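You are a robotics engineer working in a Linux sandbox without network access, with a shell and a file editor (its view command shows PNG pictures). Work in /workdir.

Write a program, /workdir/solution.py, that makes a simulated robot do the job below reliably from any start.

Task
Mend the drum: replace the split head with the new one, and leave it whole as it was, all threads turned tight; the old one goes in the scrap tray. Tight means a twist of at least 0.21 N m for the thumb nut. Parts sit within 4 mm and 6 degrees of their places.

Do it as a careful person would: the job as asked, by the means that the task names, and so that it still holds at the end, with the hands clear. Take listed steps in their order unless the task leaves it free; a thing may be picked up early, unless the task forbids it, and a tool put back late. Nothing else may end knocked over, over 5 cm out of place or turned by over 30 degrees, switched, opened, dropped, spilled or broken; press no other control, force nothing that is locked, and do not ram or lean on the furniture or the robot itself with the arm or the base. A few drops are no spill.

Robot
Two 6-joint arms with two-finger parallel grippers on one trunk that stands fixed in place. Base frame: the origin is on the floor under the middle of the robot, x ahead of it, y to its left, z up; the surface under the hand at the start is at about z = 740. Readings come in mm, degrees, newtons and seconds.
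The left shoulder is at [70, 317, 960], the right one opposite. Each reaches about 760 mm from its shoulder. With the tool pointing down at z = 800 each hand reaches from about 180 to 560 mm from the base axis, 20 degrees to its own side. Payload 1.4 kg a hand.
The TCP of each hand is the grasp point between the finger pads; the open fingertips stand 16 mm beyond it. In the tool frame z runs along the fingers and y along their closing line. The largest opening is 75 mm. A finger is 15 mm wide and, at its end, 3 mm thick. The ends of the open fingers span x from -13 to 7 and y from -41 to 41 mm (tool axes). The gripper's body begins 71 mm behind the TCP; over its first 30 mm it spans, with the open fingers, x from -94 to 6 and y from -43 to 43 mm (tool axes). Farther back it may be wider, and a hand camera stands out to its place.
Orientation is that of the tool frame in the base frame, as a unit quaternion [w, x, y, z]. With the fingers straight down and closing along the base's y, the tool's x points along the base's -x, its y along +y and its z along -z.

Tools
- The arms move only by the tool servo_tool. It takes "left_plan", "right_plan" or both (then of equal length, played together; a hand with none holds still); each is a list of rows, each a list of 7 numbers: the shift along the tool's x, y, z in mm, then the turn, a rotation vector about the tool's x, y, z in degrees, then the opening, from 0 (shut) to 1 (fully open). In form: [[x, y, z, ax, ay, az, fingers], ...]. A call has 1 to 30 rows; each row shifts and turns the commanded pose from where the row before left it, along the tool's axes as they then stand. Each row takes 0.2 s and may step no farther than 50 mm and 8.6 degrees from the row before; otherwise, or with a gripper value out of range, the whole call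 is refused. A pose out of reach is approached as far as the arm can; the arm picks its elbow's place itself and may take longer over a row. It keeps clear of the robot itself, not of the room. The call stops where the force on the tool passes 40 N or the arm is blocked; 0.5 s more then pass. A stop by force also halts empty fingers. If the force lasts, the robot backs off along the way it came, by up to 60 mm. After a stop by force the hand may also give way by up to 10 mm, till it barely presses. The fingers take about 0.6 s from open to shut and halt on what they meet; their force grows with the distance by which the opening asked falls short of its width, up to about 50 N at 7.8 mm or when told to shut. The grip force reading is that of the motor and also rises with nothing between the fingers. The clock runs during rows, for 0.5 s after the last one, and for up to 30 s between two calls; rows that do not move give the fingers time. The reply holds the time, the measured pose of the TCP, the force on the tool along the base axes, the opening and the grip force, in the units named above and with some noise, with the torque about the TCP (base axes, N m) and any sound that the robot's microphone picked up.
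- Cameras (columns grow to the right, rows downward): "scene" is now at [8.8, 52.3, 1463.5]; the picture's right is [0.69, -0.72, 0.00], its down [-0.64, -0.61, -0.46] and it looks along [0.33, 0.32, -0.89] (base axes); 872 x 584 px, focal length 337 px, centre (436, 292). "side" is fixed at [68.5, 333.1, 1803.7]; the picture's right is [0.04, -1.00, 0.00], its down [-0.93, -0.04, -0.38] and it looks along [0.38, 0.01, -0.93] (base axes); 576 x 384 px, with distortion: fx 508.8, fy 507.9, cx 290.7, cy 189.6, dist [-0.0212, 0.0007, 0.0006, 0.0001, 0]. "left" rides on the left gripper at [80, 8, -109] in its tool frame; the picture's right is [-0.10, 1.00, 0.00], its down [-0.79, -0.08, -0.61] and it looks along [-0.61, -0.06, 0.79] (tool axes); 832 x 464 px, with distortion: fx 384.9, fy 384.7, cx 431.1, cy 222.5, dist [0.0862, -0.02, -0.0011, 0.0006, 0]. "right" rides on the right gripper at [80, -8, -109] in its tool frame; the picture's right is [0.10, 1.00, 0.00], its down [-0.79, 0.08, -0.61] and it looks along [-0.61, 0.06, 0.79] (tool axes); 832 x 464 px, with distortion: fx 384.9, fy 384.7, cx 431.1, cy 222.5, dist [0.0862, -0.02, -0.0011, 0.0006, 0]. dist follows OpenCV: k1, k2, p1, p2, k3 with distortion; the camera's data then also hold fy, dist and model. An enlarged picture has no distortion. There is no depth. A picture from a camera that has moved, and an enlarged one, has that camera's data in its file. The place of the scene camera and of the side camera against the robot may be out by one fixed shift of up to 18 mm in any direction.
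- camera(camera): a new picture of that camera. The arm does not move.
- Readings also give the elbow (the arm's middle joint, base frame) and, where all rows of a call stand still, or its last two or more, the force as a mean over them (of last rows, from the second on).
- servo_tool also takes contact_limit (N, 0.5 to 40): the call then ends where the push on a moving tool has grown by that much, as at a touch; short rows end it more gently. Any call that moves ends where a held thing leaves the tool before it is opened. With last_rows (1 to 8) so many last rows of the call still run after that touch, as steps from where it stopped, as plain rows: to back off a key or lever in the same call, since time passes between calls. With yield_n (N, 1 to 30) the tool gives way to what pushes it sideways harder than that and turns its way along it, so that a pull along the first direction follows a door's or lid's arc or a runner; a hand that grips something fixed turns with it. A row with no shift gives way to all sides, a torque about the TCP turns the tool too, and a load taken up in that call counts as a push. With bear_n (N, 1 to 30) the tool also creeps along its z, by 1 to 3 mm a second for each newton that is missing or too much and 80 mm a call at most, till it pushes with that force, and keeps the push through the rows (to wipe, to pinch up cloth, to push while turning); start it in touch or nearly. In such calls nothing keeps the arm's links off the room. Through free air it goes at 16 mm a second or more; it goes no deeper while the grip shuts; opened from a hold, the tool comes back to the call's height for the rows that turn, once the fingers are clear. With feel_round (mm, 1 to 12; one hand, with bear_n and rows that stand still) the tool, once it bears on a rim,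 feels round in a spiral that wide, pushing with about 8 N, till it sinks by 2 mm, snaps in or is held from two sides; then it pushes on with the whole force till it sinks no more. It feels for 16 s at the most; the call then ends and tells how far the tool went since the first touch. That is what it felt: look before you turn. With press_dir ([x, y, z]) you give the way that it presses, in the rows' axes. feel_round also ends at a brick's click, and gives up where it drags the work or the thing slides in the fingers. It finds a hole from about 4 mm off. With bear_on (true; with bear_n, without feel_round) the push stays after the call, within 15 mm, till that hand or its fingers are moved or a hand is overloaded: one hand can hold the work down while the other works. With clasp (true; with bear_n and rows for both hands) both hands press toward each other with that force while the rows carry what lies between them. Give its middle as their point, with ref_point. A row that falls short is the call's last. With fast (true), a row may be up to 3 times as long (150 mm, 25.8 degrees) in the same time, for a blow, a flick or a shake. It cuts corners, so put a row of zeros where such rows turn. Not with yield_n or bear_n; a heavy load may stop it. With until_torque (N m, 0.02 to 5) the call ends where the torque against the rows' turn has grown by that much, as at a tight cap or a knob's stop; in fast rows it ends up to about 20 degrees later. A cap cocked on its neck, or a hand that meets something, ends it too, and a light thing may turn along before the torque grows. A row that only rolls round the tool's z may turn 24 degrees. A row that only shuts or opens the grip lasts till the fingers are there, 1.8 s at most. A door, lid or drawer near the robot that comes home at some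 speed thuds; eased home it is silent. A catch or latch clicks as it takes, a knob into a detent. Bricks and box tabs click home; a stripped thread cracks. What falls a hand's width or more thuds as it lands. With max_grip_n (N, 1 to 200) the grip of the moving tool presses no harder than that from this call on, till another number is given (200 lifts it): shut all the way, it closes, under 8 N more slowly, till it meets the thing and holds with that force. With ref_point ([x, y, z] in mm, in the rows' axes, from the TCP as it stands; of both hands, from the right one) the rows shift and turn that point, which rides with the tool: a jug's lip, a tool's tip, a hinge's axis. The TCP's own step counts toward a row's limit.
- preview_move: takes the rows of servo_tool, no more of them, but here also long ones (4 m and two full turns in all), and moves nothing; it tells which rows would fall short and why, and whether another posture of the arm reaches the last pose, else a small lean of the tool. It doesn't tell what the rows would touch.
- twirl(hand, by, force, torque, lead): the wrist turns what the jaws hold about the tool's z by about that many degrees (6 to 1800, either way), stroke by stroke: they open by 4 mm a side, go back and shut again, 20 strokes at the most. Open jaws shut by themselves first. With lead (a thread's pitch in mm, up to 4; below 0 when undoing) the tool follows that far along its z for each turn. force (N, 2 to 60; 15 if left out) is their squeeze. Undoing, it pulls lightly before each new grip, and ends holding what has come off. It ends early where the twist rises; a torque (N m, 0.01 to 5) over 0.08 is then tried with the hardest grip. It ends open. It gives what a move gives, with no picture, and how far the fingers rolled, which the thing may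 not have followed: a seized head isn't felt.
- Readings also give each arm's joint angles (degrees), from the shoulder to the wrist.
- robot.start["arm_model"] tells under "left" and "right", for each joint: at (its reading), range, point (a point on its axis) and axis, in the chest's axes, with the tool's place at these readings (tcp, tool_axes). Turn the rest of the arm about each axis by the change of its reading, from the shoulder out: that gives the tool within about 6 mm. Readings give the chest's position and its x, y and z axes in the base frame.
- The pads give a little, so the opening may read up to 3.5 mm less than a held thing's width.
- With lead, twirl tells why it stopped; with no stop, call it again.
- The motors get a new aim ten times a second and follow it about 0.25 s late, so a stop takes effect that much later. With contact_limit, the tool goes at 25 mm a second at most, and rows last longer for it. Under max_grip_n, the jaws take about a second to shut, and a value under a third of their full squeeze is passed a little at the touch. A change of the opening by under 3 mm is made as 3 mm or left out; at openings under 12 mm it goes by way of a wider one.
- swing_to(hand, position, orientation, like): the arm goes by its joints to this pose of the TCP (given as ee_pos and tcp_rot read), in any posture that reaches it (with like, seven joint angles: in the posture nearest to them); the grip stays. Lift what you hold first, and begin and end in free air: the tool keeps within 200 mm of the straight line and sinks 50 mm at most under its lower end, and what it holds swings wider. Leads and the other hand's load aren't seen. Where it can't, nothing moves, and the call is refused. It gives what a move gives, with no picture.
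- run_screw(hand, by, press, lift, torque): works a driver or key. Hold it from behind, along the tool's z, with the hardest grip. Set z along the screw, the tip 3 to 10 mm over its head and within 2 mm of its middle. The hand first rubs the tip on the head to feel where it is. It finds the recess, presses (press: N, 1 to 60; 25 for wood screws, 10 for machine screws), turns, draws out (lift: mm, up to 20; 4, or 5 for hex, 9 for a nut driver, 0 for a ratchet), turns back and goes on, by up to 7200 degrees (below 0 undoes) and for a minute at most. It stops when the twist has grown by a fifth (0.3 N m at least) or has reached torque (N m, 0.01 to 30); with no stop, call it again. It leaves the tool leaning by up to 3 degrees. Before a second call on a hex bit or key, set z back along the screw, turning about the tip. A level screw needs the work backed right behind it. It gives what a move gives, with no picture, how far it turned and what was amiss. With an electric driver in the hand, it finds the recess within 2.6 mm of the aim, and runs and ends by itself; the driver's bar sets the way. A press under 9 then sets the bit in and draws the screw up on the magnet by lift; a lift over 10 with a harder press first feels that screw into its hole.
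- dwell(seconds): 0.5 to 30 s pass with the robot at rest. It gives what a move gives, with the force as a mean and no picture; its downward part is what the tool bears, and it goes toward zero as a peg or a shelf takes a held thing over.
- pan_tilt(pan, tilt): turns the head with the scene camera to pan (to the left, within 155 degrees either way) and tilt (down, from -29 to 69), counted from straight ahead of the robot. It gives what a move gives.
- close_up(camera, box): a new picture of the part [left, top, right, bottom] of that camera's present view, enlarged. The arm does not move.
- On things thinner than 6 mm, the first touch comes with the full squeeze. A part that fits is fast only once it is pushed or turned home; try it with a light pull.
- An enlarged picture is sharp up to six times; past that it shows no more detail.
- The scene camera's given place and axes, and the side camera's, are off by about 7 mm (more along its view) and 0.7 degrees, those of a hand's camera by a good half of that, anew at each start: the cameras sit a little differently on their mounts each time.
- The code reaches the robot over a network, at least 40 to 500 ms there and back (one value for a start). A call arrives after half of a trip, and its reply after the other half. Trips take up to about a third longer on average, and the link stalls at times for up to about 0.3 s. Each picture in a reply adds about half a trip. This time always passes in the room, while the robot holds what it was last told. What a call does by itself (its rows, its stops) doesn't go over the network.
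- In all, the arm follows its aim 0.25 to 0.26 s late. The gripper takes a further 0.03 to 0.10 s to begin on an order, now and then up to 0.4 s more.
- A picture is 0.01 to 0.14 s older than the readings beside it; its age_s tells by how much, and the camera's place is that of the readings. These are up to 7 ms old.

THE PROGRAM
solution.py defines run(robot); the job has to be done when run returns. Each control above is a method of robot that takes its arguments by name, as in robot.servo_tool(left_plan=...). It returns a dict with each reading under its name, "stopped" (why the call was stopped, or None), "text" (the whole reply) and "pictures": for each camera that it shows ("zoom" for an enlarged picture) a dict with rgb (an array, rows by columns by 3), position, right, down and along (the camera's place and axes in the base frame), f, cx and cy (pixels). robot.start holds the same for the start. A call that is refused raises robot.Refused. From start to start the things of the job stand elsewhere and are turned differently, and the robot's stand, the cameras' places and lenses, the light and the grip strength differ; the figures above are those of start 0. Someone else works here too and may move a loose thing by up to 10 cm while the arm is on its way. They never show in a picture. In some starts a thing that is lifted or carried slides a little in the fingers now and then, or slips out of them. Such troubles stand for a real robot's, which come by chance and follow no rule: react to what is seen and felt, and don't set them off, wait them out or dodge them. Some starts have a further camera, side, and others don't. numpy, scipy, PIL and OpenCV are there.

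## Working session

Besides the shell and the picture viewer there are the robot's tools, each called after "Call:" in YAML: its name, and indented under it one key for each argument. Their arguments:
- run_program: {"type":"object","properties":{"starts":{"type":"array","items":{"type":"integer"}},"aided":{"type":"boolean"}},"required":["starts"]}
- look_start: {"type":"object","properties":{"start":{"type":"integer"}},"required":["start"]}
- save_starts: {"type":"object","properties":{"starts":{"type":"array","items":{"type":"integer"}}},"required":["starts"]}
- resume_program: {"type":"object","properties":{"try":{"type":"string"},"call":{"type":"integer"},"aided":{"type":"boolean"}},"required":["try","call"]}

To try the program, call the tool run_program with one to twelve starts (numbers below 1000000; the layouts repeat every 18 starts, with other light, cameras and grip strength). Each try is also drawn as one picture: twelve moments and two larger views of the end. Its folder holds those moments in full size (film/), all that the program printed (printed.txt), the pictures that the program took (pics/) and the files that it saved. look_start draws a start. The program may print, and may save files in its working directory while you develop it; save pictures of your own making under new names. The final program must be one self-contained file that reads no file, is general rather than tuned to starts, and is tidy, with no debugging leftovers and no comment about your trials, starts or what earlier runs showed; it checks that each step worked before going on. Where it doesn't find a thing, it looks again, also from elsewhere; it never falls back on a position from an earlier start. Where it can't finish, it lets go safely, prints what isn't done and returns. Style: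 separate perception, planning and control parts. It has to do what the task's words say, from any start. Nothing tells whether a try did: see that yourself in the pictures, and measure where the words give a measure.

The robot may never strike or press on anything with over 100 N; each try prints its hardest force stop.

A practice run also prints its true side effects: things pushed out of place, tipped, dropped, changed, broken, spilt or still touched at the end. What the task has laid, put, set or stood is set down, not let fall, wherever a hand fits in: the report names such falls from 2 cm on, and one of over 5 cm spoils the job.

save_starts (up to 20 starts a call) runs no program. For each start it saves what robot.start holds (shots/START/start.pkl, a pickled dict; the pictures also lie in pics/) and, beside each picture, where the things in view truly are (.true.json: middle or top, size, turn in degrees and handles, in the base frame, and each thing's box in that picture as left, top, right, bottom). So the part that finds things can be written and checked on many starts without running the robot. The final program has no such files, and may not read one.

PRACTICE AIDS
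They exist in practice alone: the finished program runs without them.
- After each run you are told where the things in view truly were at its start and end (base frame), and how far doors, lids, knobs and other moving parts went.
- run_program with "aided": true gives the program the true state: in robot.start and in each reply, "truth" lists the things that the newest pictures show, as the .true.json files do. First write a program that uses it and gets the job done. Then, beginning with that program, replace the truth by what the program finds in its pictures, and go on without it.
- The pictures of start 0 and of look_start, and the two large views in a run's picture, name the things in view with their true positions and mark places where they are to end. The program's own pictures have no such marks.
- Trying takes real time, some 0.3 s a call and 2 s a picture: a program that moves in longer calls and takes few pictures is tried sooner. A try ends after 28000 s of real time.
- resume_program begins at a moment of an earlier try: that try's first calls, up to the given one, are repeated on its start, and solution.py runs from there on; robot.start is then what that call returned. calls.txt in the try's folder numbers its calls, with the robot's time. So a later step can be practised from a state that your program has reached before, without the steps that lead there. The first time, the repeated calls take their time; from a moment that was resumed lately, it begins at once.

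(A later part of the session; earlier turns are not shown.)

```bash
cd /workdir && cat src/40_world.py
```

```text
# ======================================================================================
# Planning: what stands where, and how far an arm keeps from it
# ======================================================================================

PARKED = np.array([75.0, -17, 15, 72, 0, 0])            # of the left arm; the right one is its mirror image
HAND_CAMERA = (80, 0, -112)                             # in the tool's frame


def corner_distance(beside, above):
    """Signed distance from a prism, given the distances from its side and from its end."""
    return np.hypot(np.maximum(beside, 0), np.maximum(above, 0)) + np.minimum(np.maximum(beside, above), 0)


def body_clearance(balls):
    """The gap between each ball (x, y, z, radius) and the room that the robot keeps free round its plate and trunk."""
    x, y, z, radius = np.moveaxis(balls, -1, 0)
    plate = corner_distance(np.maximum(x - PLATE[1, 0], np.abs(y) - PLATE[1, 1]), np.maximum(z - PLATE[1, 2], PLATE[0, 2] - z))
    return np.minimum(plate - 14, np.hypot(x, y) - 90) - radius


class World:
    """All that is known of the table and the parts. A part is fitted to the drum, stands somewhere, is held or is lost."""

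    def __init__(self):
        self.estimator = Estimator()
        self.table = self.leaflet = None                    # top views of the distance to the edge of each
        self.surveyed = None                                # where the drum stood in those top views
        self.fitted = dict(AS_FOUND)                        # name: pose in the drum's frame
        self.standing = {}                                  # name: pose in the frame of its place on the table
        self.lost = {}                                      # name: pose at which it was last known
        self.touched = False                                # whether a hand was at the drum since it was last seen

    def place(self, name, height=0.0):
        return self.estimator.place(name, height)

    def pose(self, name):
        if name in self.fitted:
            return self.place("drum") @ self.fitted[name]
        return self.place(name) @ self.standing.get(name, np.eye(4))

    def stand(self, name, T, sigma=(3, 3, 2)):
        self.estimator.put(name, T, sigma)
        self.standing[name] = inv(self.place(name)) @ T

    def toppled(self, name):
        return name in self.standing and tilt_of(self.standing[name]) > 0.1

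    def stands_on(self, name, level):
        return name in self.standing and not self.toppled(name) and abs(self.standing[name][2, 3] - level) < 1

    def remove(self, name):
        self.fitted.pop(name, None)
        self.standing.pop(name, None)

    def lose(self, name, T):
        self.remove(name)
        self.lost[name] = T

    def touch(self):
        self.estimator.doubt("drum", 2, 1)
        self.touched = True

    def rod(self, i, height=0.0, drum="drum"):
        return (self.place(drum) @ rod_pose(i, height))[:3, 3]

    def astray(self):
        """The drum's pose against the place where it belongs."""
        return inv(self.place("home")) @ self.place("drum")

    def on_map(self, P):
        return P - self.place("survey")[:3, 3] + self.surveyed

    def ground(self, point):
        """The height at which a part that is let go over a point comes to lie."""
        if flat_distance(point, self.place("drum")[:3, 3]) < HEAD_RADIUS:
            return HEAD_SEAT + HEAD_HEIGHT
        if "rest" in self.standing and flat_distance(point, self.place("rest")[:3, 3]) < 35:
            return NEW_HEAD_LEVEL
        return TRAY_FLOOR if np.abs(apply(inv(self.place("tray")), point)[:2]).max() < TRAY_HALF else 0.0

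    def lay(self, name, T):
        """Note a part that was found at a pose; one that lies about level on the ground is taken to do so exactly."""
        level = self.ground(T[:3, 3])
        flat = tilt_of(T) < (25 if name in NUTS else 3.5) and abs(T[2, 3] - TABLE - level) < 9 and level < HEAD_SEAT
        self.stand(name, levelled(T, TABLE + level) if flat else T)

    def vacant(self, name, middle):
        """Whether a lost part can have its middle at a point: off the leaflet, and not in the place of a like part."""
        like = [other for other in (*self.standing, *(set(self.fitted) & set(NUTS)))
                if other != name and not isinstance(SHAPES[other], Block) and (other in NUTS) == (name in NUTS)]
        return (TopView.lookup(self.leaflet, self.on_map(middle)) > 0
                and all(np.linalg.norm(middle_of(SHAPES[other], self.pose(other)) - middle) > 24 for other in like))

    def cylinders(self):
        """(name, foot, radius, height) of upright cylinders that hold the round things."""
        middle, hoop_on = self.place("drum")[:3, 3], "hoop" in self.fitted
        out = [("drum", middle, HEAD_RADIUS, HEAD_SEAT + HEAD_HEIGHT)]
        out += [("fitted hoop", middle, HEAD_RADIUS, HOOP_SEAT + HOOP_HEIGHT)] * hoop_on
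        for i, nut in enumerate(NUTS):
            foot = self.rod(i)
            out += [("lug", foot, 10, 46), (f"rod {i}", foot, 4, ROD_TOP)] + [("fitted hoop", foot, 13, NUT_SEAT)] * hoop_on
            if nut in self.fitted:
                out.append((f"knob {i}", foot, KNOB_RADIUS, self.fitted[nut][2, 3] + NUT_HEIGHT))
        for name in self.standing:
            shape, T = SHAPES[name], self.pose(name)
            middle, cos, sin = middle_of(shape, T), abs(T[2, 2]), np.hypot(*T[:2, 2])
            out.append((name, middle * [1, 1, 0] + TABLE * UP, shape.radius + sin * shape.height / 4,
                        middle[2] - TABLE + cos * shape.height / 2 + sin * shape.radius))
        return out

    def clearance(self, balls, ignore=()):
        """The gap between each ball (x, y, z, radius) and the nearest obstacle."""
        def prism(side, top):
            return corner_distance(side, P[..., 2] - top)

        P = balls[..., :3]
        gap = P[..., 2] - (-np.inf if "table" in ignore else TABLE)
        if self.leaflet is not None:
            gap = np.minimum(gap, prism(TopView.lookup(self.leaflet, self.on_map(P)), TABLE + LEAFLET_HEIGHT) - 15)
        if "tray" in self.estimator.slots and "tray" not in ignore:
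            wall = np.abs(np.abs(apply(inv(self.place("tray")), P)[..., :2]).max(-1) - TRAY_HALF + 2.5) - 2.5
            gap = np.minimum(gap, prism(wall, TABLE + TRAY_HEIGHT))
        for name, foot, radius, height in self.cylinders() if "drum" in self.estimator.slots else []:
            if name not in ignore:
                gap = np.minimum(gap, prism(np.hypot(P[..., 0] - foot[0], P[..., 1] - foot[1]) - radius, TABLE + height))
        return gap - balls[..., 3]


def hand_balls(width):
    """Balls (x, y, z, radius) in the tool's frame that stand for the fingers, the gripper and its camera."""
    levels, backs, thick = np.array(Fingers.SECTIONS)[::-1].T
    balls = []
    for z in (16, 9, 2, -5, -11, -18, -26, -36, -48, -62):
        back = np.interp(z, levels, backs)
        balls += [(x, s * (width / 2 + np.interp(z, levels, thick)), z, 0)
                  for x in np.linspace(back, 6, int((6 - back) / 16) + 2) for s in (-1, 1)]
    balls += [(x, y, z, 0) for x in (-94, -44, 6) for y in (-44, 0, 44) for z in (-71, -101)]
    return np.array(balls + [(-44, 0, -125, 38), (-44, 0, -160, 38), (30, 0, -135, 18), (*HAND_CAMERA, 31)], float)


def rim_balls(shape, T):
    return np.column_stack([apply(T, shape.rim), np.zeros(len(shape.rim))])


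class Reach:
    """Which poses one arm can take and how clear of everything it then is."""

    HAND = np.array([(-4, 0, 2, 16), (-12, 0, -20, 26), (-28, 0, -46, 40), (-44, 0, -88, 62), (-44, 0, -135, 48),
                     (30, 0, -130, 28), (*HAND_CAMERA, 35)], float)

    def __init__(self, world, side, kin):
        self.world, self.side, self.kin = world, side, kin
        self.load = np.zeros((0, 4))                        # balls of a held thing in the tool's frame
        self.other_arm = np.zeros((0, 4))

    def holding(self, balls=()):
        """This arm as it would be with another load, or with none."""
        other = copy.copy(self)
        other.load = np.reshape(balls, (-1, 4))
        return other

    def joints(self, T):
        return self.world.estimator.joints(self.side, T)

    def tool(self, q):
        return self.world.estimator.tool(self.side, q)

    def balls(self, q, width, as_read=False):
        """Balls in the base frame for the hand, its load and the forearm, at rows of joint values."""
        T = self.kin.forward(q) if as_read else self.tool(q)
        hand = np.vstack([hand_balls(width), self.load])
        _, elbow, first, wrist = self.kin.frames(q)[0]
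        links = np.stack([wrist, first, (2 * first + elbow) / 3, (first + 2 * elbow) / 3, elbow], -2)
        P = np.concatenate([hand[:, :3] @ np.swapaxes(T[..., :3, :3], -1, -2) + T[..., None, :3, 3], links], -2)
        radii = np.broadcast_to(np.r_[hand[:, 3], 44, 44, 40, 40, 45], P.shape[:-1])
        return np.concatenate([P, radii[..., None]], -1)

    def bulk(self, q):
        """(centres, radii) of balls that fill the whole arm, for what it hides from the scene camera."""
        T, points = self.tool(q), self.kin.frames(q)[0]
        hand = self.HAND[:, :3] @ np.swapaxes(T[..., :3, :3], -1, -2) + T[..., None, :3, 3]
        links = [np.linspace(a, b, n, axis=-2) for a, b, n in zip(points[:-1], points[1:], (6, 7, 3))]
        return np.concatenate([hand, *links], -2), np.r_[self.HAND[:, 3], np.full(16, 44)]

    def hidden_share(self, poses, points, eye):
        """For each tool pose, the share of some points that the arm hides from an eye."""
        centres, radii = self.bulk(self.joints(np.asarray(poses)))
        rays = (eye - points) / np.linalg.norm(eye - points, axis=-1, keepdims=True)
        beside = np.linalg.norm(np.cross(centres[..., None, :] - points, rays), axis=-1)
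        return (beside < radii[:, None]).any(-2).mean(-1)

    def room(self, q, width, ignore=(), margin=3.0):
        """Least gap for each row of joint values; far below zero where they are out of reach."""
        q = np.asarray(q)
        gaps = np.full(q.shape[:-1], -999.0)
        ok = self.kin.margin(q) > margin
        if ok.any():
            balls = self.balls(q[ok], width)
            gap = np.minimum(self.world.clearance(balls, ignore), body_clearance(self.balls(q[ok], width, as_read=True)))
            for x in self.other_arm:
                gap = np.minimum(gap, np.linalg.norm(balls[..., :3] - x[:3], axis=-1) - balls[..., 3] - x[3])
            hand, upper_arm = balls[:, :-5], np.linspace(self.kin.base, balls[:, -1, :3], 4)[:3, :, None]
            own = np.linalg.norm(hand[..., :3] - upper_arm, axis=-1).min(0) - hand[..., 3] - 50
            gaps[ok] = np.minimum(gap.min(-1), own.min(-1))
        return gaps

    def ease(self, poses, width, ignore=()):
        """How freely the arm takes each tool pose: its gap to things and to its joints' limits, 15 at the most."""
        q = self.joints(np.asarray(poses))
        return np.minimum(np.minimum(self.room(q, width, ignore), self.kin.margin(q) - 2), 15)

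    def goes_plainly(self, start, goal):
        """Whether the shut hand gets from one pose to another without a detour."""
        return Router(self, *self.joints(np.array([start, goal])), 0, 10).plain() is not None

    def route(self, start, goal, width):
        """Joint values to pass through on a clear way from start to goal; None if no way is found."""
        for gap in (32.0, 20.0, 10.0, 3.0):
            router = Router(self, start, goal, width, gap)
            stops = router.plain() if gap > 20 else router.find()
            note('   route', stops and len(stops) - 2, gap)  #DBG
            if stops:
                return stops[1:]
        return None


class Router:
    """Finds a way in joint space that keeps a gap to everything; near its ends it may be as close as they are."""

    WEIGHTS = np.array([1, 1, 1, 0.5, 0.5, 0.35])

    def __init__(self, reach, start, goal, width, gap):
        self.reach, self.kin, self.width, self.gap = reach, reach.kin, width, gap
        self.ends = np.array([start, goal])
        self.end_rooms = reach.room(self.ends, width, margin=-20)
        self.end_places = self.kin.forward(self.ends)[:, :3, 3]
        self.margin = min(self.kin.margin(self.ends).min() - 1, 2)

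    def clear(self, q):
        away = np.linalg.norm(self.kin.forward(q)[..., None, :3, 3] - self.end_places, axis=-1)
        need = np.minimum((self.end_rooms - 3 + 0.2 * away).min(-1), self.gap)
        return self.reach.room(q, self.width, margin=self.margin) >= need

    def passable(self, *stops):
        return all(self.clear(np.linspace(a, b, int(np.abs(b - a).max() / 2.5) + 6)).all() for a, b in zip(stops[:-1], stops[1:]))

    def lifted(self, q, rise):
        T = self.kin.forward(q)
        inward = -direction(heading(T[:3, 3] - self.kin.base))
        for pull in (0, 40, 80, 140, -40, -80) if rise else ():
            high = self.kin.inverse(shift(*(rise * UP + pull * inward)) @ T)
            if self.kin.margin(high) > 2:
                return [high]
        return []

    def plain(self):
        """A way up, across and down; None if none of these is clear."""
        start, goal = self.ends
        for a, b in sorted(itertools.product((0, 40, 90, 160), repeat=2), key=sum):
            stops = [start, *self.lifted(start, a), *self.lifted(goal, b), goal]
            if self.passable(*stops):
                return stops
        return None

    def find(self):
        return self.plain() or self.shortened(self.search())

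    def search(self):
        """Grow a random tree of ways from each end until the two meet."""
        rng = np.random.default_rng(0)
        trees = [[[end]] + [[end, q] for q in self.lifted(end, 40) if self.passable(end, q)] for end in self.ends]

        def nearest(tree, targets):
            gaps = np.linalg.norm((targets[:, None] - [way[-1] for way in tree]) * self.WEIGHTS, axis=-1)
            return [tree[k] for k in gaps.argmin(1)], gaps.min(1)

        for _ in range(60):
            noise = rng.normal(0, (25, 35, 35, 12, 15, 60), (40, 6)) * rng.random((40, 1))
            noise[:, 3] -= noise[:, 1] + noise[:, 2]
            targets = self.ends[0] + rng.random((40, 1)) * (self.ends[1] - self.ends[0]) + noise
            for tree in trees:
                ways, gaps = nearest(tree, targets)
                tips = np.array([way[-1] for way in ways])
                steps = np.linspace(tips, tips + (targets - tips) * np.minimum(12 / gaps, 1)[:, None], 7)[1:]
                tree += [way + [q] for way, q, ok in zip(ways, steps[-1], self.clear(steps).all(0)) if ok]
            ways, gaps = nearest(trees[1], np.array([way[-1] for way in trees[0][-60:]]))
            for k in np.argsort(gaps)[:3]:
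                first, second = trees[0][-60:][k], ways[k]
                if self.passable(first[-1], second[-1]):
                    return first + second[::-1]
        return None

    def shortened(self, stops):
        if stops is None:
            return None
        out, k = [stops[0]], 0
        while k < len(stops) - 1:
            k = next((j for j in range(len(stops) - 1, k + 1, -1) if self.passable(stops[k], stops[j])), k + 1)
            out.append(stops[k])
        return out
```

```bash
cd /workdir && cat src/45_plans.py
```

```text
# ======================================================================================
# Planning: grips, strokes and parking places
# ======================================================================================

PINCH = np.array([-1.0, 0.0, 10.0])     # where the pads take a small thing, in the tool's frame
TIPS = np.array([0.5, 0.0, 16.0])       # the middle between the fingertips
KNOB_GRIP, BARREL_GRIP = 32.7, 8.0      # heights of the pinch over a nut's foot
NUT_CLEAR, NUT_WIDE = 42.0, 55.0        # openings at which the fingers pass round a knob on its rod, and on the table
ASIDE = (0, -25, 25, -50, 50, -80, 80)  # turns of a hand away from its arm's own line, the handiest first


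def nut_grip(foot, azimuth, lean):
    return shift(*(foot + KNOB_GRIP * UP)) @ tool_turn(azimuth, lean) @ shift(*-PINCH)


def held_lean(load_pose):
    """The lean of the hand at which a nut that it holds is upright."""
    return np.degrees(np.arctan2(-load_pose[0, 2], -load_pose[2, 2]))


def carrying(load_pose, place, azimuth, lying=False):
    """The tool pose that has a held nut standing, or lying along the azimuth, at a place."""
    lean = held_lean(load_pose)
    R = tool_turn(azimuth, lean - 90 * np.sign(lean) * lying)
    if not lying:
        R = turn(*np.degrees(np.cross((R @ load_pose)[:3, 2], UP))) @ R
    nut = R @ load_pose
    return shift(*(place - np.r_[middle_of(NUT, nut)[:2], apply(nut, NUT.rim)[:, 2].min()])) @ R


class Pinch:
    """How a loose nut is taken: by which arm, at what azimuth and lean of the hand, and how far from its foot."""

    def __init__(self, side, azimuth, lean, height=KNOB_GRIP):
        self.side, self.azimuth, self.lean, self.height = side, azimuth, lean, height

    def pose(self, nut):
        square = wrap(heading(nut[:, 2]) - self.azimuth, 180) * (abs(nut[2, 2]) < 0.95)
        return shift(*apply(nut, self.height * UP)) @ tool_turn(self.azimuth + square, self.lean) @ shift(*-PINCH)

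    def held(self, T):
        """A nut's pose in the tool's frame once the fingers have centred it and turned it square to them."""
        return shift(*(apply(T, self.height * UP) * [1, 0, 1])) @ inv(tool_turn(0, held_lean(T))) @ shift(z=-self.height)


class Strokes:
    """How a nut is turned: by which arm, at what lean of the hand, and between which azimuths."""

    def __init__(self, side, lean, lo, hi):
        self.side, self.lean, self.lo, self.hi = side, lean, lo, hi
        self.middle, self.span = (lo + hi) / 2, hi - lo


def plan_strokes(world, reaches, i):
    """The longest stroke on the nut of one rod, with a hand as upright as can be; None if there is none."""
    options = []
    for reach, lean in itertools.product(reaches, (0, 8, 16, 24, 30, 36, -10)):
        azimuths = heading(world.rod(i) - reach.kin.base) + np.arange(-105, 106, 5.0)
        ok = np.ones(len(azimuths), bool)
        for height, slack in ((NUT_SEAT, 0), (NUT_SEAT, 12), (NUT_SEAT + 24, 0)):
            foot = world.rod(i, height) + slack * direction(azimuths.mean())
            q = reach.joints(np.array([nut_grip(foot, a, lean) for a in azimuths]))
            ok &= reach.room(q, NUT_CLEAR, [f"rod {i}", f"knob {i}"], margin=5) > 1.5
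        ends = np.flatnonzero(np.diff(np.r_[0, ok, 0])).reshape(-1, 2)
        options += [Strokes(reach.side, lean, azimuths[a], azimuths[b - 1]) for a, b in ends if b - a > 8]
    return max(options, key=lambda s: s.span - 1.5 * abs(s.lean), default=None)


def pinch_ease(world, reach, name, pinches):
    """How freely a hand comes down on a loose nut; less so where the drum hides the nut from its camera."""
    poses = np.array([pinch.pose(world.pose(name)) for pinch in pinches])
    ease = np.minimum(reach.ease(poses, NUT_WIDE, [name]), reach.ease(shift(z=30) @ poses, NUT_WIDE, [name]))
    drum, to_drum = drum_shape(world.fitted), inv(world.place("drum"))
    nut = apply(to_drum @ world.pose(name), NUT.rim)
    for k in np.flatnonzero(ease > 4):
        hidden = drum.hides(nut, apply(to_drum @ shift(z=30) @ poses[k], HAND_CAMERA)).mean()
        ease[k] = min(ease[k], max(15 - 20 * hidden, 4))
    return ease


def plan_slip(world, reach, i, load_pose):
    """The azimuth at which a hand best lowers a held nut over its rod; None if it cannot."""
    if not -14 < held_lean(load_pose) < 38:
        return None
    aside = np.arange(-100, 101, 10.0)
    azimuths = heading(world.rod(i) - reach.kin.base) + aside
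    poses = [[carrying(load_pose, world.rod(i, height), a) for a in azimuths] for height in (NUT_SEAT, ROD_TOP + 30)]
    ease = reach.holding().ease(poses, NUT_CLEAR, [f"rod {i}"]).min(0)
    return azimuths[np.argmax(np.minimum(ease, 10) - np.abs(aside) / 25)] if ease.max() > 4 else None


def plan_fetch(world, reaches, i):
    """A pinch on a standing nut with which it can be lowered over its rod; None if there is none.
    The arm that will turn the nut is preferred, and a lean at which its camera sees the barrel."""
    turner = getattr(plan_strokes(world, reaches, i), "side", None)
    for reach in sorted(reaches, key=lambda reach: reach.side != turner):
        line = heading(world.place(NUTS[i])[:3, 3] - reach.kin.base)
        for lean in (16, 8, 24, 32, 0, -10):
            pinches = [Pinch(reach.side, line + aside, lean) for aside in ASIDE]
            ease = pinch_ease(world, reach, NUTS[i], pinches)
            if ease.max() > 3 and plan_slip(world, reach, i, inv(nut_grip(np.zeros(3), 0, lean))) is not None:
                return pinches[np.argmax(ease > min(ease.max() - 1, 10))]
    return None


def plan_righting(world, reaches, name):
    """The pinch on a nut, however it lies, that leaves it nearest to upright in the hand; None if there is none."""
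    nut, options = world.pose(name), []
    for reach in reaches:
        line = heading(nut[:3, 3] - reach.kin.base)
        azimuths = line + np.array(ASIDE) if abs(nut[2, 2]) >= 0.95 else heading(nut[:, 2]) + np.array([0, 180])
        height = BARREL_GRIP if tilt_of(nut) > 120 else KNOB_GRIP - 2
        pinches = [Pinch(reach.side, azimuth, lean, height) for azimuth in azimuths for lean in range(-45, 46, 3)]
        for pinch, ease in zip(pinches, pinch_ease(world, reach, name, pinches)):
            lean = held_lean(inv(pinch.pose(nut)) @ nut)
            if ease > 1.5 and abs(lean) < 140:
                options.append((abs(lean - 3) - min(ease, 6), pinch))
    return min(options, key=lambda option: option[0])[1] if options else None


def plan_nut_order(world, reaches, side, rods, crosswise=False):
    """An order of the rods that changes arms least often, beginning with the arm on the given side."""
    sides = {i: getattr(plan_strokes(world, reaches, i), "side", None) for i in rods}

    def cost(order):
        used = [side, *(sides[i] for i in order)]
        crossing = len(order) < 4 or abs(order[0] - order[1]) == 2
        return sum(a != b for a, b in zip(used[:-1], used[1:])) + 9 * (crosswise and not crossing)
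    return min(itertools.permutations(rods), key=cost)


def plan_view(reach, mount, target, turned=0.0, distance=250.0, lean=10.0):
    """Joint values from which the hand's camera has the target beyond its fingertips; None if there are none.
    turned counts from the arm's own line to the target."""
    sight, line = rotvec((0, -28, 0)) @ UP, heading(target - reach.kin.base)
    options = [(abs(a) / 15 + abs(b - lean) / 10 + abs(d) / 25, tool_turn(line + turned + a, b), distance + d)
               for a in (0, -20, 20, -45, 45) for b in (-10, 0, 10, 20, 30, 40, 50, 60) for d in (0, -30, 30, -60, 60, 110)]
    options.sort(key=lambda option: option[0])
    q = reach.joints(np.array([shift(*(target - apply(R, mount[:3, 3] + d * sight))) @ R for _, R, d in options]))
    good = np.flatnonzero(reach.room(q, 75) > 20)
    return q[good[0]] if len(good) else None


def free_places(world, radius, height, near, keep_out=()):
    """Bare places on the table for a round thing, the handiest first; keep_out holds balls that the arms need."""
    places = np.dstack([TopView.GRID, np.full(TopView.CELLS, TABLE)])[::3, ::3].reshape(-1, 3)
    edge = TopView.lookup(world.table, world.on_map(places)) - radius
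    bare = (edge > 12) & (np.abs(apply(inv(world.place("tray")), places)).max(1) > TRAY_HALF)
    places, edge = places[bare], edge[bare]
    balls = np.column_stack([places + 15 * UP, np.full(len(places), radius)])
    gap = np.minimum(world.clearance(balls, ["table"]), body_clearance(balls)) - 35
    for x in (x for x in keep_out if x[2] - x[3] < TABLE + height + 40):
        beside = np.hypot(*(places - x[:3]).T[:2]) - radius
        gap = np.minimum(gap, corner_distance(beside - 15, x[2] - TABLE - height) - x[3] - 12)
    cost = np.linalg.norm(places - near, axis=1) - 3 * np.minimum(edge, 70) - 3 * np.minimum(gap, 30) - 12 * np.minimum(gap, 0)
    return places[gap > -25][np.argsort(cost[gap > -25])]


def spots(reach, places, grips, width, apart=80.0):
    """Yields places where a held thing can be set down, well apart, each with the tool pose for it.
    grips(place) lists the tool poses to choose from."""
    places = places[np.linalg.norm(places - reach.kin.base, axis=1) < 760]
    while len(places):
        poses = np.array(grips(places[0]))
        ease = np.minimum(reach.ease(poses, width, ["table"]), reach.ease(shift(z=50) @ poses, width))
        ease *= reach.holding().ease(poses, width) > 2
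        if ease.max() > 8:
            yield places[0], poses[np.argmax(ease > min(ease.max() - 1, 12))]
        places = places[np.linalg.norm(places - places[0], axis=1) > (apart if ease.max() > 8 else 15)]


def plan_nut_spot(world, reach, load_pose, near, keep_out):
    """(place, azimuth, lying) for setting a held nut down; None if there is no place. A nut that the hand cannot
    stand upright is laid across the arm's line, from where a second pinch can."""
    places = free_places(world, KNOB_RADIUS + 10, NUT_HEIGHT, near, keep_out)
    for lying, asides in ((False, ASIDE), (True, (-80, 80, -55, 55))):
        def grips(place):
            return [carrying(load_pose, place, heading(place - reach.kin.base) + aside, lying) for aside in asides]
        if abs(abs(held_lean(load_pose)) - 90 * lying) < 55:
            for place, T in spots(reach, places, grips, NUT_WIDE + 5):
                return place, heading(T[:, 1]) - 90, lying
    return None


# --- the hoop

HOOP_CLEAR = 24.0                       # opening at which the fingers pass on both sides of the hoop's wall
FITTED = ("drum", "fitted hoop", *(f"knob {i}" for i in range(4)))


def hoop_grips(lean):
    """Tool poses in the hoop's frame that pinch its wall from above between two ears, the best first."""
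    at = shift(HOOP_WALL, 0, 10.5 + 5 * np.sin(np.radians(lean)))
    return np.array([quarter @ turn(z=45 + aside) @ at @ tool_turn(way, lean) @ shift(*-TIPS)
                     for aside in (0, -15, 15) for way in (90, -90) for quarter in QUARTERS])


def hoop_ease(reach, poses, ignore):
    return np.minimum(reach.ease(poses, HOOP_CLEAR, ignore), reach.ease(shift(z=45) @ poses, HOOP_CLEAR, ignore))


def hoop_merit(world, reach, poses, eye):
    """How well tool poses suit the hoop on the drum: they are free, and the scene camera sees past the arm."""
    ease = hoop_ease(reach, poses, FITTED)
    hidden = reach.hidden_share(shift(z=25) @ poses, apply(world.place("drum", ROD_TOP), HOOP.rim), eye)
    return np.where(ease > 5, ease - 30 * hidden, -np.inf)


def quarter_merits(world, reach, grips, eye):
    """The merit of each grip for each quarter turn of the hoop on the drum; its former turn is preferred."""
    drum = world.place("drum", HOOP_SEAT)
    return np.array([hoop_merit(world, reach, drum @ quarter @ grips, eye) - 8 * (k > 0) for k, quarter in enumerate(QUARTERS)])


def plan_hoop_quarter(world, reach, grip, eye):
    return QUARTERS[quarter_merits(world, reach, grip[None], eye).argmax()]


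def hoop_takes(world, reach, eye):
    """Yields (cost, grip) for each lean at which a hand can take the hoop from where it lies and work at the drum."""
    ignore = FITTED if "hoop" in world.fitted else ["hoop"]
    for lean in (0, 15, 30):
        grips = hoop_grips(lean)
        ease = hoop_ease(reach, world.pose("hoop") @ grips, ignore)
        merit = quarter_merits(world, reach, grips, eye).max(0) + np.minimum(ease - 8, 0) - np.arange(len(grips)) / 16
        merit[ease < 3] = -np.inf
        if merit.max() > -np.inf:
            yield lean / 3 - merit.max() / 2, grips[merit.argmax()]


def plan_hoop_take(world, reaches, eye):
    """(side, grip) for taking the hoop; None if no arm can."""
    options = [(cost, reach.side, grip) for reach in reaches for cost, grip in hoop_takes(world, reach, eye)]
    note('  hoop take', [(round(o[0]), o[1][0]) for o in options])  #DBG
    return min(options, key=lambda option: option[0])[1:] if options else None


# --- the heads

class SideGrip:
    """A hand that points at a head from the side and a little from above, one finger over its edge and one under it."""

    def __init__(self, side, roll, azimuth, pitch):
        self.side, self.roll, self.azimuth, self.pitch = side, roll, azimuth, pitch
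        self.ahead, self.turn = direction(azimuth), tool_turn(azimuth, 90 - pitch, roll)

    def edge(self, centre):
        return centre - HEAD_RADIUS * self.ahead

    def pose(self, edge, depth, width):
        """The tool pose that has a point on the lower pad, so far behind its tip, at an opening."""
        return shift(*edge) @ self.turn @ shift(-TIPS[0], np.sign(self.turn[2, 1]) * width / 2, depth - TIPS[2])


HEAD_CLEAR = 34.0                       # opening at which the fingers pass round a head's edge
HEAD_WAYS = (("drum", "tray"), ("rest", "drum"))
SHALLOW, DEEP = 8.0, 18.0               # how far the lower finger reaches under a head on the shell, and on its rest


def tray_edge(world, grip):
    """Where the near edge of a head lies when the head is at the tray's far side."""
    tray = world.place("tray", TRAY_FLOOR)
    room = (TRAY_HALF - 10 - HEAD_RADIUS) / np.abs(grip.ahead @ tray[:3, :2]).max()
    return grip.edge(tray[:3, 3] + room * grip.ahead)


def head_stations(world, where, grip):
    """The tool poses that the hand passes through as it takes or leaves a head, and what it may touch there."""
    if where == "drum":
        edge, ignore = grip.edge(world.place("drum", HEAD_SEAT)[:3, 3]), FITTED
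        steps = (-4, SHALLOW), (-4, -20), (25, -25), (160 * np.sin(np.radians(grip.pitch)) + 20, DEEP)
    elif where == "rest":
        edge, ignore = grip.edge(world.place("new head", NEW_HEAD_LEVEL)[:3, 3]), ("new head", *FITTED[1:])
        steps = (-4, DEEP), (-4, -20), (25, -25), (70, DEEP)
    else:
        edge, ignore = tray_edge(world, grip), FITTED[1:]
        steps = (2 * HEAD_RADIUS * np.sin(np.radians(grip.pitch)) + 35, SHALLOW), (25, SHALLOW), (32, -12), (70, -12)
    return [grip.pose(edge + rise * UP, depth, HEAD_CLEAR) for rise, depth in steps], ignore


def plan_side_grip(world, reach, roll, where):
    """(cost, grip) of the flattest free side grip at the drum, the rest or the tray."""
    best = np.inf, None
    for pitch in {"drum": (10, 14, 18, 22, 26), "rest": (10, 14, 18, 22), "tray": (20, 26, 32, 38, 44, 50)}[where]:
        grips = [SideGrip(reach.side, roll, azimuth, pitch) for azimuth in range(-150, 151, 3)]
        stations = [head_stations(world, where, grip) for grip in grips]
        ease = reach.ease([poses for poses, _ in stations], HEAD_CLEAR, stations[0][1]).min(1)
        ease = np.minimum(ease, (np.roll(ease, 1) + ease + np.roll(ease, -1)).clip(0) / 3 + 1)
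        cost = pitch / (3 if where == "tray" else 1) - 1.5 * min(ease.max(), 9)
        if ease.max() > 2.5 and cost < best[0]:
            best = cost, grips[ease.argmax()]
        if ease.max() >= 9:
            break
    return best


def plan_head_move(world, reaches, source, target):
    """(cost, grip, grip): the side grips of one arm at the two ends of a head's way; None where there are none."""
    options = [(999.0, None, None)]
    for reach, roll in itertools.product(reaches, (-90, 90)):
        cost, take = plan_side_grip(world, reach, roll, source)
        if take:
            more, leave = plan_side_grip(world, reach, roll, target)
            options.append((cost + more, take, leave))
    return min(options, key=lambda option: option[0])


def head_room(world, reaches):
    """Balls for the room that the hands and the heads will need as the heads are changed."""
    balls = [np.zeros((0, 4))]
    for way in HEAD_WAYS:
        for where, grip in zip(way, filter(None, plan_head_move(world, reaches, *way)[1:])):
            reach = next(reach for reach in reaches if reach.side == grip.side)
            balls += list(reach.balls(reach.joints(np.array(head_stations(world, where, grip)[0])), HEAD_CLEAR))
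            note('  head plan', where, grip.side, grip.roll, grip.azimuth, grip.pitch)  #DBG
    return np.vstack(balls)


def plan_hoop_spot(world, reaches, side, grip, start):
    """(cost, pose) of the place on the table where a hand, coming from a tool pose, parks the hoop so that it least
    hinders the change of heads."""
    carrier = next(reach for reach in reaches if reach.side == side).holding(rim_balls(HOOP, inv(grip)))
    places = free_places(world, EAR_REACH - 12, HOOP_HEIGHT, world.place("drum")[:3, 3])
    found = spots(carrier, places, lambda place: [upright(*place, yaw) @ grip for yaw in range(0, 360, 20)], HOOP_CLEAR)
    options = [(np.inf, None)]
    for rank, (_, T) in enumerate(itertools.islice(found, 3)):
        cost = 2 * rank + 60 * (not carrier.goes_plainly(start, shift(z=25) @ T))
        world.stand("hoop's place", T @ inv(grip))
        options.append((cost + sum(plan_head_move(world, reaches, *way)[0] for way in HEAD_WAYS), T @ inv(grip)))
        world.remove("hoop's place")
    return min(options, key=lambda option: option[0])


def plan_hoop(world, reaches, eye):
    """(side, grip, the hoop's pose on the table) for taking the hoop off the drum; None if no arm can."""
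    options = []
    for reach in reaches:
        for cost, grip in hoop_takes(world, reach, eye):
            more, spot = plan_hoop_spot(world, reaches, reach.side, grip, shift(z=60) @ world.pose("hoop") @ grip)
            options += [(cost + more, reach.side, grip, spot)] * (spot is not None)
            if any(option[1] == reach.side for option in options) and min(option[0] for option in options) < 16:
                break
    note('  hoop options', [(round(o[0]), o[1][0], o[3][:2, 3].round()) for o in options])  #DBG
    return min(options, key=lambda option: option[0])[1:] if options else None
```

```bash
cd /workdir && cat src/50_arm.py src/60_eyes.py
```

```text
# ======================================================================================
# Control: the arms and the head
# ======================================================================================

class Unfinished(Exception):
    """The job cannot go on; the text says why."""


class Mishap(Exception):
    """A step did not go as planned; the robot looks again before it repeats the step."""


def needed(plan, trouble):
    """A plan that must have been found."""
    if plan is None:
        raise Mishap(trouble)
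    return plan


class SceneCamera:
    """The camera on the robot's head."""

    name = "scene"
    NOISE = np.array([0.3, 0.3, 0.6, 0.1, 0.1, 0.08])

    def __init__(self, robot):
        self.robot, self.lens = robot, Picture(robot.start["pictures"]["scene"])
        self.first = self.angles = np.array(robot.start["head pan, tilt"], float)
        self.given = self.lens.pose

    def turn_to(self, pan, tilt):
        self.robot.pan_tilt(pan=float(pan), tilt=float(tilt))
        self.angles = np.array([pan, tilt])
        self.given = turn(z=pan - self.first[0]) @ self.lens.pose @ turn(x=self.first[1] - tilt)

    def face(self, point):
        tilt = min(np.degrees(np.arctan2(self.given[2, 3] - point[2], np.hypot(*point[:2]) - 50)), 68)
        if np.hypot(*((self.angles - (heading(point), tilt)) * (np.cos(np.radians(tilt)), 1))) > 10:
            self.turn_to(heading(point), tilt)

    def picture(self, box=None):
        if box is None:
            pic = head_picture(self.robot.camera(camera=self.name)["pictures"][self.name])
        else:
            pic = head_picture(self.robot.close_up(camera=self.name, box=box)["pictures"]["zoom"])
        self.given = pic.pose
        return pic


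class Arm:
    """Moves a hand to true poses: it undoes the estimated errors and leads each joint by its friction."""

    FRICTION = np.array([0.25, 0.8, 0.7, 0.45, 0.35, 0.4])
    FULL_WIDTH = 75.0
    NOISE = np.array([0.12, 0.12, 0.12, 0.05, 0.05, 0.05])

    def __init__(self, robot, name, world):
        self.robot, self.name, self.estimator = robot, name, world.estimator
        self.kin = Kinematics(robot.start, name)
        self.estimator.add_arm(name, self.kin)
        self.reach = Reach(world, name, self.kin)
        self.q = None
        self._read(robot.start)
        self.command, self.aim, self.way = self.q.copy(), self.q.copy(), np.zeros(6)
        self.friction, self.sag = self.FRICTION.copy(), np.zeros(6)
        self.opening = self.width
        self.lens = Picture(robot.start["pictures"][name])
        self.given_mounts = [inv(self.kin.forward(self.q)) @ self.lens.pose]
        self.mount = self.given_mounts[0]
        self.load = self.load_pose = None               # name of the held part, and its pose in the tool's frame

    def _read(self, reply):
        prefix = self.name + "_"
        R = Rotation.from_quat(np.roll(reply[prefix + "tcp_rot"], -1)).as_matrix()
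        q = self.kin.inverse(pose(R, reply[prefix + "ee_pos"]))
        if self.q is not None:
            self.estimator.arm_moved(self.name, q - self.q)
        self.q, self.width, self.angles = q, reply[prefix + "grip_width"], reply[prefix + "joint angles"]
        self.torque = np.array(reply[prefix + "torque"])
        self.reply, self.force = reply, np.array(reply[prefix + "force"])  #DBG

    @property
    def tool(self):
        return self.estimator.tool(self.name, self.q)

    @property
    def camera(self):
        return self.tool @ self.mount

    def joints(self, T):
        return self.estimator.joints(self.name, T)

    def miss(self, T):
        """Where the hand is, seen from a pose that it was sent to."""
        return (inv(T) @ self.tool)[:3, 3]

    def hold(self, name, T):
        self.load, self.load_pose, self.reach.load = name, T, rim_balls(SHAPES[name], T)

    @property
    def gripping(self):
        """Whether something keeps the fingers wider open than they were told."""
        return self.width > self.opening + 1

    def unload(self):
        self.load, self.load_pose, self.reach.load = None, None, np.zeros((0, 4))

    def picture(self, box=None, masked=True):
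        """A picture from the hand's camera; the joint values are brought up to that moment."""
        if box is None:
            pic = Picture(self.robot.camera(camera=self.name)["pictures"][self.name])
        else:
            pic = Picture(self.robot.close_up(camera=self.name, box=box)["pictures"]["zoom"])
        first = self.given_mounts[0]
        self.given_mounts.append(inv(self.kin.forward(self.q)) @ pic.pose)
        given = first @ twist(np.median([untwist(inv(first) @ T) for T in self.given_mounts[-40:]], axis=0))
        self.q = self.kin.inverse(pic.pose @ inv(given))
        if masked:
            for hull in Fingers(self.width).hulls():
                pic.block(apply(inv(self.mount), hull))
        return pic

    def _send(self, commands, opening, **options):
        """Play commanded joint values as rows; returns whether a torque that was asked for ended them."""
        if np.isnan(commands).any():
            raise Mishap(f"a pose is beyond the {self.name} arm's reach")
        most = 3.0 if options.get("fast") else 1.0
        rows, ends, at = [], [], self.kin.forward(self.command)
        for goal in self.kin.forward(np.clip(commands, self.kin.lo + 0.5, self.kin.hi - 0.5)):
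            step = untwist(inv(at) @ goal)
            count = int(max(np.linalg.norm(step[:3]) / 49, np.linalg.norm(step[3:]) / 8.55) / most) + 1
            for k in range(count, 0, -1):
                step = np.round(untwist(inv(at) @ goal) / k, 8)
                at = at @ twist(step)
                rows.append([*step.tolist(), float(np.clip(opening / self.FULL_WIDTH, 0, 1))])
                ends.append(at)
        for i in range(0, len(rows), 30):
            try:
                reply = self.robot.servo_tool(**{self.name + "_plan": rows[i:i + 30]}, **options)
            except self.robot.Refused as refusal:
                raise Mishap(f"a move was refused: {refusal}") from refusal
            self._read(reply)
            self.command, self.opening = self.kin.inverse(ends[i:i + 30][-1]), opening
            if reply["stopped"] or "out of reach" in reply["text"]:
                self.command, self.aim, self.way = self.q.copy(), self.q.copy(), np.zeros(6)
                if "torque grew" in (reply["stopped"] or ""):
                    return True
                raise Mishap(reply["stopped"] or f"a pose is beyond the {self.name} arm's reach")
        return False

    def _anchor(self):
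        """Command the present pose outright, since the small errors of rows add up in the commanded pose."""
        command = self.q + self.sag
        T = self.kin.forward(command)
        try:
            reply = self.robot.swing_to(hand=self.name, position=T[:3, 3].tolist(), like=self.angles,
                                        orientation=np.roll(Rotation.from_matrix(T[:3, :3]).as_quat(), 1).tolist())
        except self.robot.Refused:
            note('   anchor refused')  #DBG
            return
        before = self.q  #DBG
        self._read(reply)
        if np.abs(self.q - before).max() > 0.5: note('   anchor moved', self.q - before)  #DBG
        self.command, self.aim, self.way = self.q.copy() if reply["stopped"] else command, self.q.copy(), np.zeros(6)

    def play(self, path, opening=None, free=False, **options):
        """Follow read joint values, each joint led by its friction in the way that it is going; a new opening is
        set first. A move through free air also tells how large that friction is."""
        if np.isnan(path).any():
            raise Mishap(f"a pose is beyond the {self.name} arm's reach")
        opening = self.opening if opening is None else opening
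        commands = [self.command] * (2 if opening < self.opening else int(opening > self.opening))
        trailing, run = self.q.copy() if free else self.aim.copy(), np.zeros(6)
        for q in path:
            way = np.where(np.abs(q - trailing) > 0.03, np.sign(q - trailing), self.way)
            run = np.where(way == self.way, run, 0) + 0.7 * np.abs(q - trailing)
            trailing += 0.7 * (q - trailing)
            self.way, self.aim = way, q
            commands.append(q + self.sag + way * self.friction)
        twisted = self._send(commands, opening, **options)
        if free:
            short = np.clip(self.aim - self.q, -0.6, 0.6) * (run > 0.8)
            self.sag = np.clip(self.sag + 0.1 * short, -0.5, 0.5)
            self.friction = np.clip(self.friction + 0.15 * short * self.way, 0.4 * self.FRICTION, 2 * self.FRICTION)
        return twisted

    def line(self, T, step=25.0, angle=6.0):
        """Read joint values along the straight way to a true pose."""
        start = self.estimator.tool(self.name, self.aim)
        move = untwist(inv(start) @ T)
        count = int(max(np.linalg.norm(move[:3]) / step, np.linalg.norm(move[3:]) / angle)) + 1
        return list(self.joints(np.array([between(start, T, (k + 1) / count) for k in range(count)])))

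    def glide(self, T, step=25.0, **options):
        """Go straight to a true pose, by steps of so many mm."""
        path = self.line(T, step)
        self.play(path + path[-1:], **options)

    def settle(self, T, step, lead=(0, 0, 0), **options):
        """Glide to a true pose, and again with a longer lead where the hand falls short; returns the lead to use next."""
        for _ in range(3):
            self.glide(T @ shift(*lead), step, **options)
            miss, options = self.miss(T), {}
            note('   settle miss', miss, 'lead', np.array(lead))  #DBG
            lead = np.clip(lead - 0.5 * miss, -7, 7)
            if np.linalg.norm(miss) < 4.5 and miss[2] < 3:
                break
        if np.linalg.norm(miss) > 7 or miss[2] > 4.5:
            raise Mishap("the fingers did not get round what they should grip")
        return lead

    def wind(self, T, drop, radius, turns):
        """Go down from a true pose on a narrow helix, so that a hole finds its pin."""
        shares = np.linspace(0, 1, 8 * turns + 1)[1:]
        poses = [shift(*(radius * min(3 * s, 1) * direction(360 * turns * s) - drop * s * UP)) @ T for s in shares]
        self.play(list(self.joints(np.array(poses + [shift(z=-drop) @ T] * 2))))

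    def travel(self, goal, opening=None, step=35.0, angle=7.5, rest=2):
        """Go by the joints, on a clear way, to read joint values; each leg starts and ends gently."""
        self._anchor()
        opening = self.opening if opening is None else opening
        stops = self.reach.route(self.aim, goal, max(self.width, opening)) if self.kin.margin(goal) > 0 else None
        path = [self.aim]
        for stop in needed(stops, f"the {self.name} arm finds no clear way"):
            poses = self.kin.forward(np.linspace(path[-1], stop, 9))
            moves = np.array([untwist(inv(a) @ b) for a, b in zip(poses[:-1], poses[1:])])
            count = int(8 * max(np.linalg.norm(moves[:, :3], axis=1).max() / step,
                                np.linalg.norm(moves[:, 3:], axis=1).max() / angle)) + 2
            path += list(path[-1] + np.outer(gentle_shares(count), stop - path[-1]))
        self.play(path[1:] + [goal] * rest, opening, free=True)
        note('   travel', self.name[0], 'miss', self.aim - self.q, 'fr', self.friction, 'sag', self.sag)  #DBG

    def relax(self):
        """Stop pressing on anything: aim at where the hand is."""
        self.aim, self.way = self.q.copy(), np.zeros(6)
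        self._send([self.q + self.sag], self.opening)

    def back_off(self):
        """Raise what is held a little; or open the empty fingers and draw them back."""
        if self.load:
            goals = [shift(z=np.clip(TABLE + 170 - self.tool[2, 3], 10, 40)) @ self.tool]
        else:
            self.grip(min(self.width + 16, self.FULL_WIDTH))
            goals = [self.tool @ shift(z=-30), shift(z=30) @ self.tool] * bool(self.tool[2, 3] < TABLE + 200)
        for T in goals:
            if self.kin.margin(self.joints(T)) > 0:
                self.glide(T, step=6)
                return

    def hoist(self, rise, step, drift=(0, 0, 0), **options):
        """Raise the hand, and again where the arm sags under its load."""
        goal = shift(*drift) @ shift(z=rise) @ self.tool
        top = goal[2, 3]
        for _ in range(3):
            self.glide(goal, step, **options)
            note('   hoist short', top - self.tool[2, 3])  #DBG
            if top - self.tool[2, 3] < 7:
                return
            goal, options = shift(z=top - self.tool[2, 3]) @ goal, {}
        raise Mishap(f"the {self.load} does not come up")

    def lower(self, T, most=12.0):
        """Go down to a true pose and on past it until the hand is held back; returns whether it was, about there."""
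        for beyond in np.arange(6.0, most + 7, 4.0):
            self.glide(shift(z=-beyond) @ T, step=3)
            note('   lower', beyond, 'miss', self.tool[:3, 3] - T[:3, 3], 'F', self.force)  #DBG
            if self.tool[2, 3] - T[2, 3] + beyond > 5:
                return self.tool[2, 3] - T[2, 3] < 14
        return False

    def grip(self, opening):
        """Set the fingers' opening in mm with the arm at rest."""
        self._send([self.command], opening)


# ======================================================================================
# Perception in action: the cameras keep the world up to date
# ======================================================================================

class Eyes:
    """Takes pictures with the scene camera or a hand's camera, the viewer, and measures things in them."""

    DOUBTS = ((0.4, 0.2, 0.2), (6, 5, 0.27), (40, 15, 0.3))     # a thing's move in mm and degrees; support needed
    ROD_DOUBTS = ((0, 0, 0.3), (2, 5, 0.42), (3, 18, 0.42))     # the same for the drum's turn, which only its rods show
    LOOSE = np.array([1.5, 1.5, 0.3, 0.2, 0.2, 0.7])            # play of the head and the hoop on the shell
    SLIP = {NUT: ((3, 0.8, 3, 2.5, 4, 0.1), PINCH), HOOP: ((3, 0.5, 2, 2, 3, 1.5), PINCH),
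            HEAD: ((3, 0.7, 3, 4, 0.1, 2), TIPS)}               # how a held part may shift, and about which point

    def __init__(self, world, scene, arms):
        self.world, self.estimator, self.scene, self.arms = world, world.estimator, scene, arms

    def view(self, viewer, centre=None, radius=0.0):
        """A picture without the robot's own parts, enlarged round a ball if one is given."""
        box = None
        if centre is not None:
            if viewer is self.scene:
                viewer.face(centre)
            box = viewer.lens.box_round(apply(inv(self.estimator.camera(viewer)), centre), radius)
        pic = viewer.picture(box)
        for arm in self.arms if viewer is self.scene else ():
            centres, radii = arm.reach.bulk(arm.q)
            pic.block_balls(apply(inv(self.estimator.camera(viewer)), centres), radii)
        return pic

    def view_of(self, viewer, name, margin=25.0):
        shape = SHAPES[name]
        if viewer is not self.scene:
            return self.view(viewer)
        return self.view(viewer, middle_of(shape, self.world.pose(name)), shape.radius + margin)

    def _in_the_way(self, viewer, name):
        """(shape, pose in the camera's frame) of what may hide a thing."""
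        back, world = inv(self.estimator.camera(viewer)), self.world
        others = [(SHAPES[arm.load], back @ arm.tool @ arm.load_pose) for arm in self.arms if arm.load not in (None, name)]
        return others + [(drum_shape(world.fitted), back @ world.place("drum"))] * (name != "drum")

    def _hide_other_knobs(self, viewer, pic, name):
        world, back = self.world, inv(self.estimator.camera(viewer))
        knobs = [apply(back @ world.pose(other), (NUT_HEIGHT - 7) * UP) for other in NUTS
                 if other != name and (other in world.fitted or other in world.standing)]
        pic.block_balls(knobs, np.full(len(knobs), KNOB_RADIUS + 4))

    def _measure(self, viewer, pic, name, shape, noise, doubts):
        """Fit a level thing, allowing for ever larger moves until it is found well, and take the result in."""
        estimator, level = self.estimator, self.world.pose(name)[2, 3] - TABLE
        others, before = self._in_the_way(viewer, name), estimator.P
        best, after = None, before
        for mm, degrees, least in doubts:
            estimator.P = before.copy()
            estimator.doubt(name, mm, degrees)
            fit = locate(pic, shape, *estimator.expect(viewer, name, level, noise), others)
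            seen(self, viewer, name, pic, shape, fit, others, mm, level, noise)  #DBG
            if fit.holds(least) and fit.found > 12 + mm + 1.5 * degrees and (best is None or fit.merit > 1.15 * best.merit):
                best, after = fit, estimator.P
            if best and best.support > 0.36:
                break
        estimator.P = after
        if best:
            estimator.observe(viewer, name, level, noise, best)
        return best is not None

    def _measure_toppled(self, viewer, pic, name):
        shape, T, camera = SHAPES[name], self.world.pose(name), self.estimator.camera(viewer)
        middle = shift(*middle_of(shape, T))
        centred, others = Group([(shape, inv(middle) @ T)]), self._in_the_way(viewer, name)
        fit = locate(pic, centred, inv(camera) @ middle, np.diag(np.square([6, 6, 3 + shape.radius / 20, 5, 5, 7])), others)
        T = camera @ fit.T @ inv(middle) @ T
        fallen(name, pic, fit, T, camera, others)  #DBG
        return self._accept(name, fit, T, shape.likely)

    def _accept(self, name, fit, T, least):
        good = fit.holds(least) and fit.count > (50 if name in NUTS else 140) and self.world.vacant(name, middle_of(SHAPES[name], T))
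        if good:
            self.world.lay(name, T)
        return good

    def _measure_drum(self, viewer, pic, doubts):
        """First as a whole, then by its rods and nuts alone. A drum that has moved untouched has a new home."""
        world, before = self.world, self.world.astray()
        if not self._measure(viewer, pic, "drum", drum_shape(world.fitted), viewer.NOISE + self.LOOSE, doubts):
            return False
        if flat_distance(before[:3, 3], world.astray()[:3, 3]) > 20:
            pic = self.view_of(viewer, "drum")
            self._measure(viewer, pic, "drum", drum_shape(world.fitted), viewer.NOISE + self.LOOSE, ((10, 15, 0.3),))
        self._measure(viewer, pic, "drum", drum_shape(world.fitted, muted=(HEAD, HOOP)), viewer.NOISE, self.ROD_DOUBTS)
        if not world.touched and flat_distance(before[:3, 3], world.astray()[:3, 3]) > 20:
            self.estimator.mark("home", "drum")
        world.touched = False
        return True

    def look(self, viewer, name, pic=None, doubts=DOUBTS):
        """Measure where a thing stands; returns whether it was seen. A part that may topple must fit well."""
        pic = pic or self.view_of(viewer, name)
        if name == "drum":
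            return self._measure_drum(viewer, pic, doubts)
        if name in NUTS:
            self._hide_other_knobs(viewer, pic, name)
        if self.world.toppled(name):
            return self._measure_toppled(viewer, pic, name)
        if name in AS_FOUND:
            doubts = [(mm, degrees, SHAPES[name].likely) for mm, degrees, _ in doubts[:2]]
        return self._measure(viewer, pic, name, SHAPES[name], viewer.NOISE, doubts)

    def search(self, viewer, name, near, radius):
        """Find a part that may lie in any way within a radius of a point; returns whether it was seen."""
        shape, world = SHAPES[name], self.world
        for radius in (radius, 25):
            pic = self.view(viewer, near, max(radius + shape.radius + 15, 75 * (viewer is not self.scene)))
            self._hide_other_knobs(viewer, pic, name)
            camera, others = self.estimator.camera(viewer), self._in_the_way(viewer, name)
            search = FallenSearch(pic, camera, shape, world.ground, lambda middle: world.vacant(name, middle), others)
            fit, T = search.best(near, radius)
            fallen(name, pic, fit, T, camera, others)  #DBG
            if not fit.holds(0.2):
                break
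            near = middle_of(shape, T)
        return self._accept(name, fit, T, shape.sure)

    def confirm(self, arm, name):
        """Measure a thing that the hand has come to; it must still be about where it was."""
        before = inv(arm.tool) @ self.world.pose(name)
        if not (self.look(arm, name) or (name in NUTS and self.look(self.scene, name))):
            if name in AS_FOUND:
                self.world.lose(name, self.world.pose(name))
            raise Mishap(f"the {name} is not seen where it was")
        if flat_distance((arm.tool @ before)[:3, 3], self.world.pose(name)[:3, 3]) > 20:
            raise Mishap(f"the {name} has moved")

    def check_load(self, arm, pic=None):
        """Measure how the held part sits between the fingers; it must still be there."""
        shape, (sigma, pivot) = SHAPES[arm.load], self.SLIP[SHAPES[arm.load]]
        if not arm.gripping:
            raise Mishap(f"the {arm.load} is not between the fingers")
        if pic is None:
            pic = self.view(arm, middle_of(NUT, arm.tool @ arm.load_pose), 52) if shape is NUT else self.view(arm)
        centred = Group([(shape, shift(*-pivot) @ arm.load_pose)])
        fit = locate_held(pic, centred, inv(arm.mount) @ shift(*pivot), sigma)
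        held(self, arm, pic, centred, fit, pivot)  #DBG
        if fit.holds(0.33):
            arm.hold(arm.load, arm.mount @ fit.T @ shift(*-pivot) @ arm.load_pose)

    def sight(self, arm):
        """Measure the held part against the drum in one picture from the scene camera; returns whether it could."""
        pic = self.view(self.scene, self.world.place("drum", 75)[:3, 3], 135)
        self.look(self.scene, "drum", pic, self.DOUBTS[:2])
        camera = self.estimator.camera(self.scene)
        guess, others = inv(camera) @ arm.tool @ arm.load_pose, self._in_the_way(self.scene, arm.load)
        fit = locate_held(pic, SHAPES[arm.load], guess, (4, 4, 2, 2, 2, 2), others)
        sighted(self, arm, pic, guess, fit, others)  #DBG
        if fit.holds(0.3):
            arm.hold(arm.load, inv(arm.tool) @ camera @ fit.T)
        return fit.holds(0.3)

    def rod_tip(self, arm, i):
        """Where the tip of a rod is, from a picture that also shows the nut which the hand holds over it."""
        tip = self.world.rod(i, ROD_TOP)
        pic = self.view(arm, tip + 28 * UP, 42)
        self.check_load(arm, pic)
        guess, others = inv(arm.camera) @ shift(*tip), [(NUT, inv(arm.mount) @ arm.load_pose)]
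        fit = locate(pic, ROD_TIP, guess, np.diag(np.square([2, 2, 0.3, 1.5, 1.5, 0.1])), others)
        note('   tip', Logged.count, 'sup %.2f n %d' % (fit.support, fit.count), (arm.camera @ fit.T)[:3, 3] - tip)  #DBG
        overlay('t', pic, ROD_TIP, fit.T, others)  #DBG
        return (arm.camera @ fit.T)[:3, 3] if fit.holds(0.5) else tip

    def fitted_pose(self, viewer, name):
        """The pose in the drum's frame of a part that should sit on the drum; None if it is not seen there."""
        world = self.world
        pic = self.view_of(viewer, "drum")
        self.look(viewer, "drum", pic)
        drum = inv(self.estimator.camera(viewer)) @ world.place("drum")
        others = [(drum_shape({other: T for other, T in world.fitted.items() if other != name}), drum)]
        fit = locate_held(pic, SHAPES[name], drum @ world.fitted.get(name, SEATS[name]), (5, 5, 4, 3, 3, 1.5), others)
        note(' fitted', name, Logged.count, 'sup %.2f n %d' % (fit.support, fit.count), untwist(inv(drum @ SEATS[name]) @ fit.T))  #DBG
        overlay('f', pic, SHAPES[name], fit.T, others)  #DBG
        return inv(drum) @ fit.T if fit.holds(0.3) else None
```

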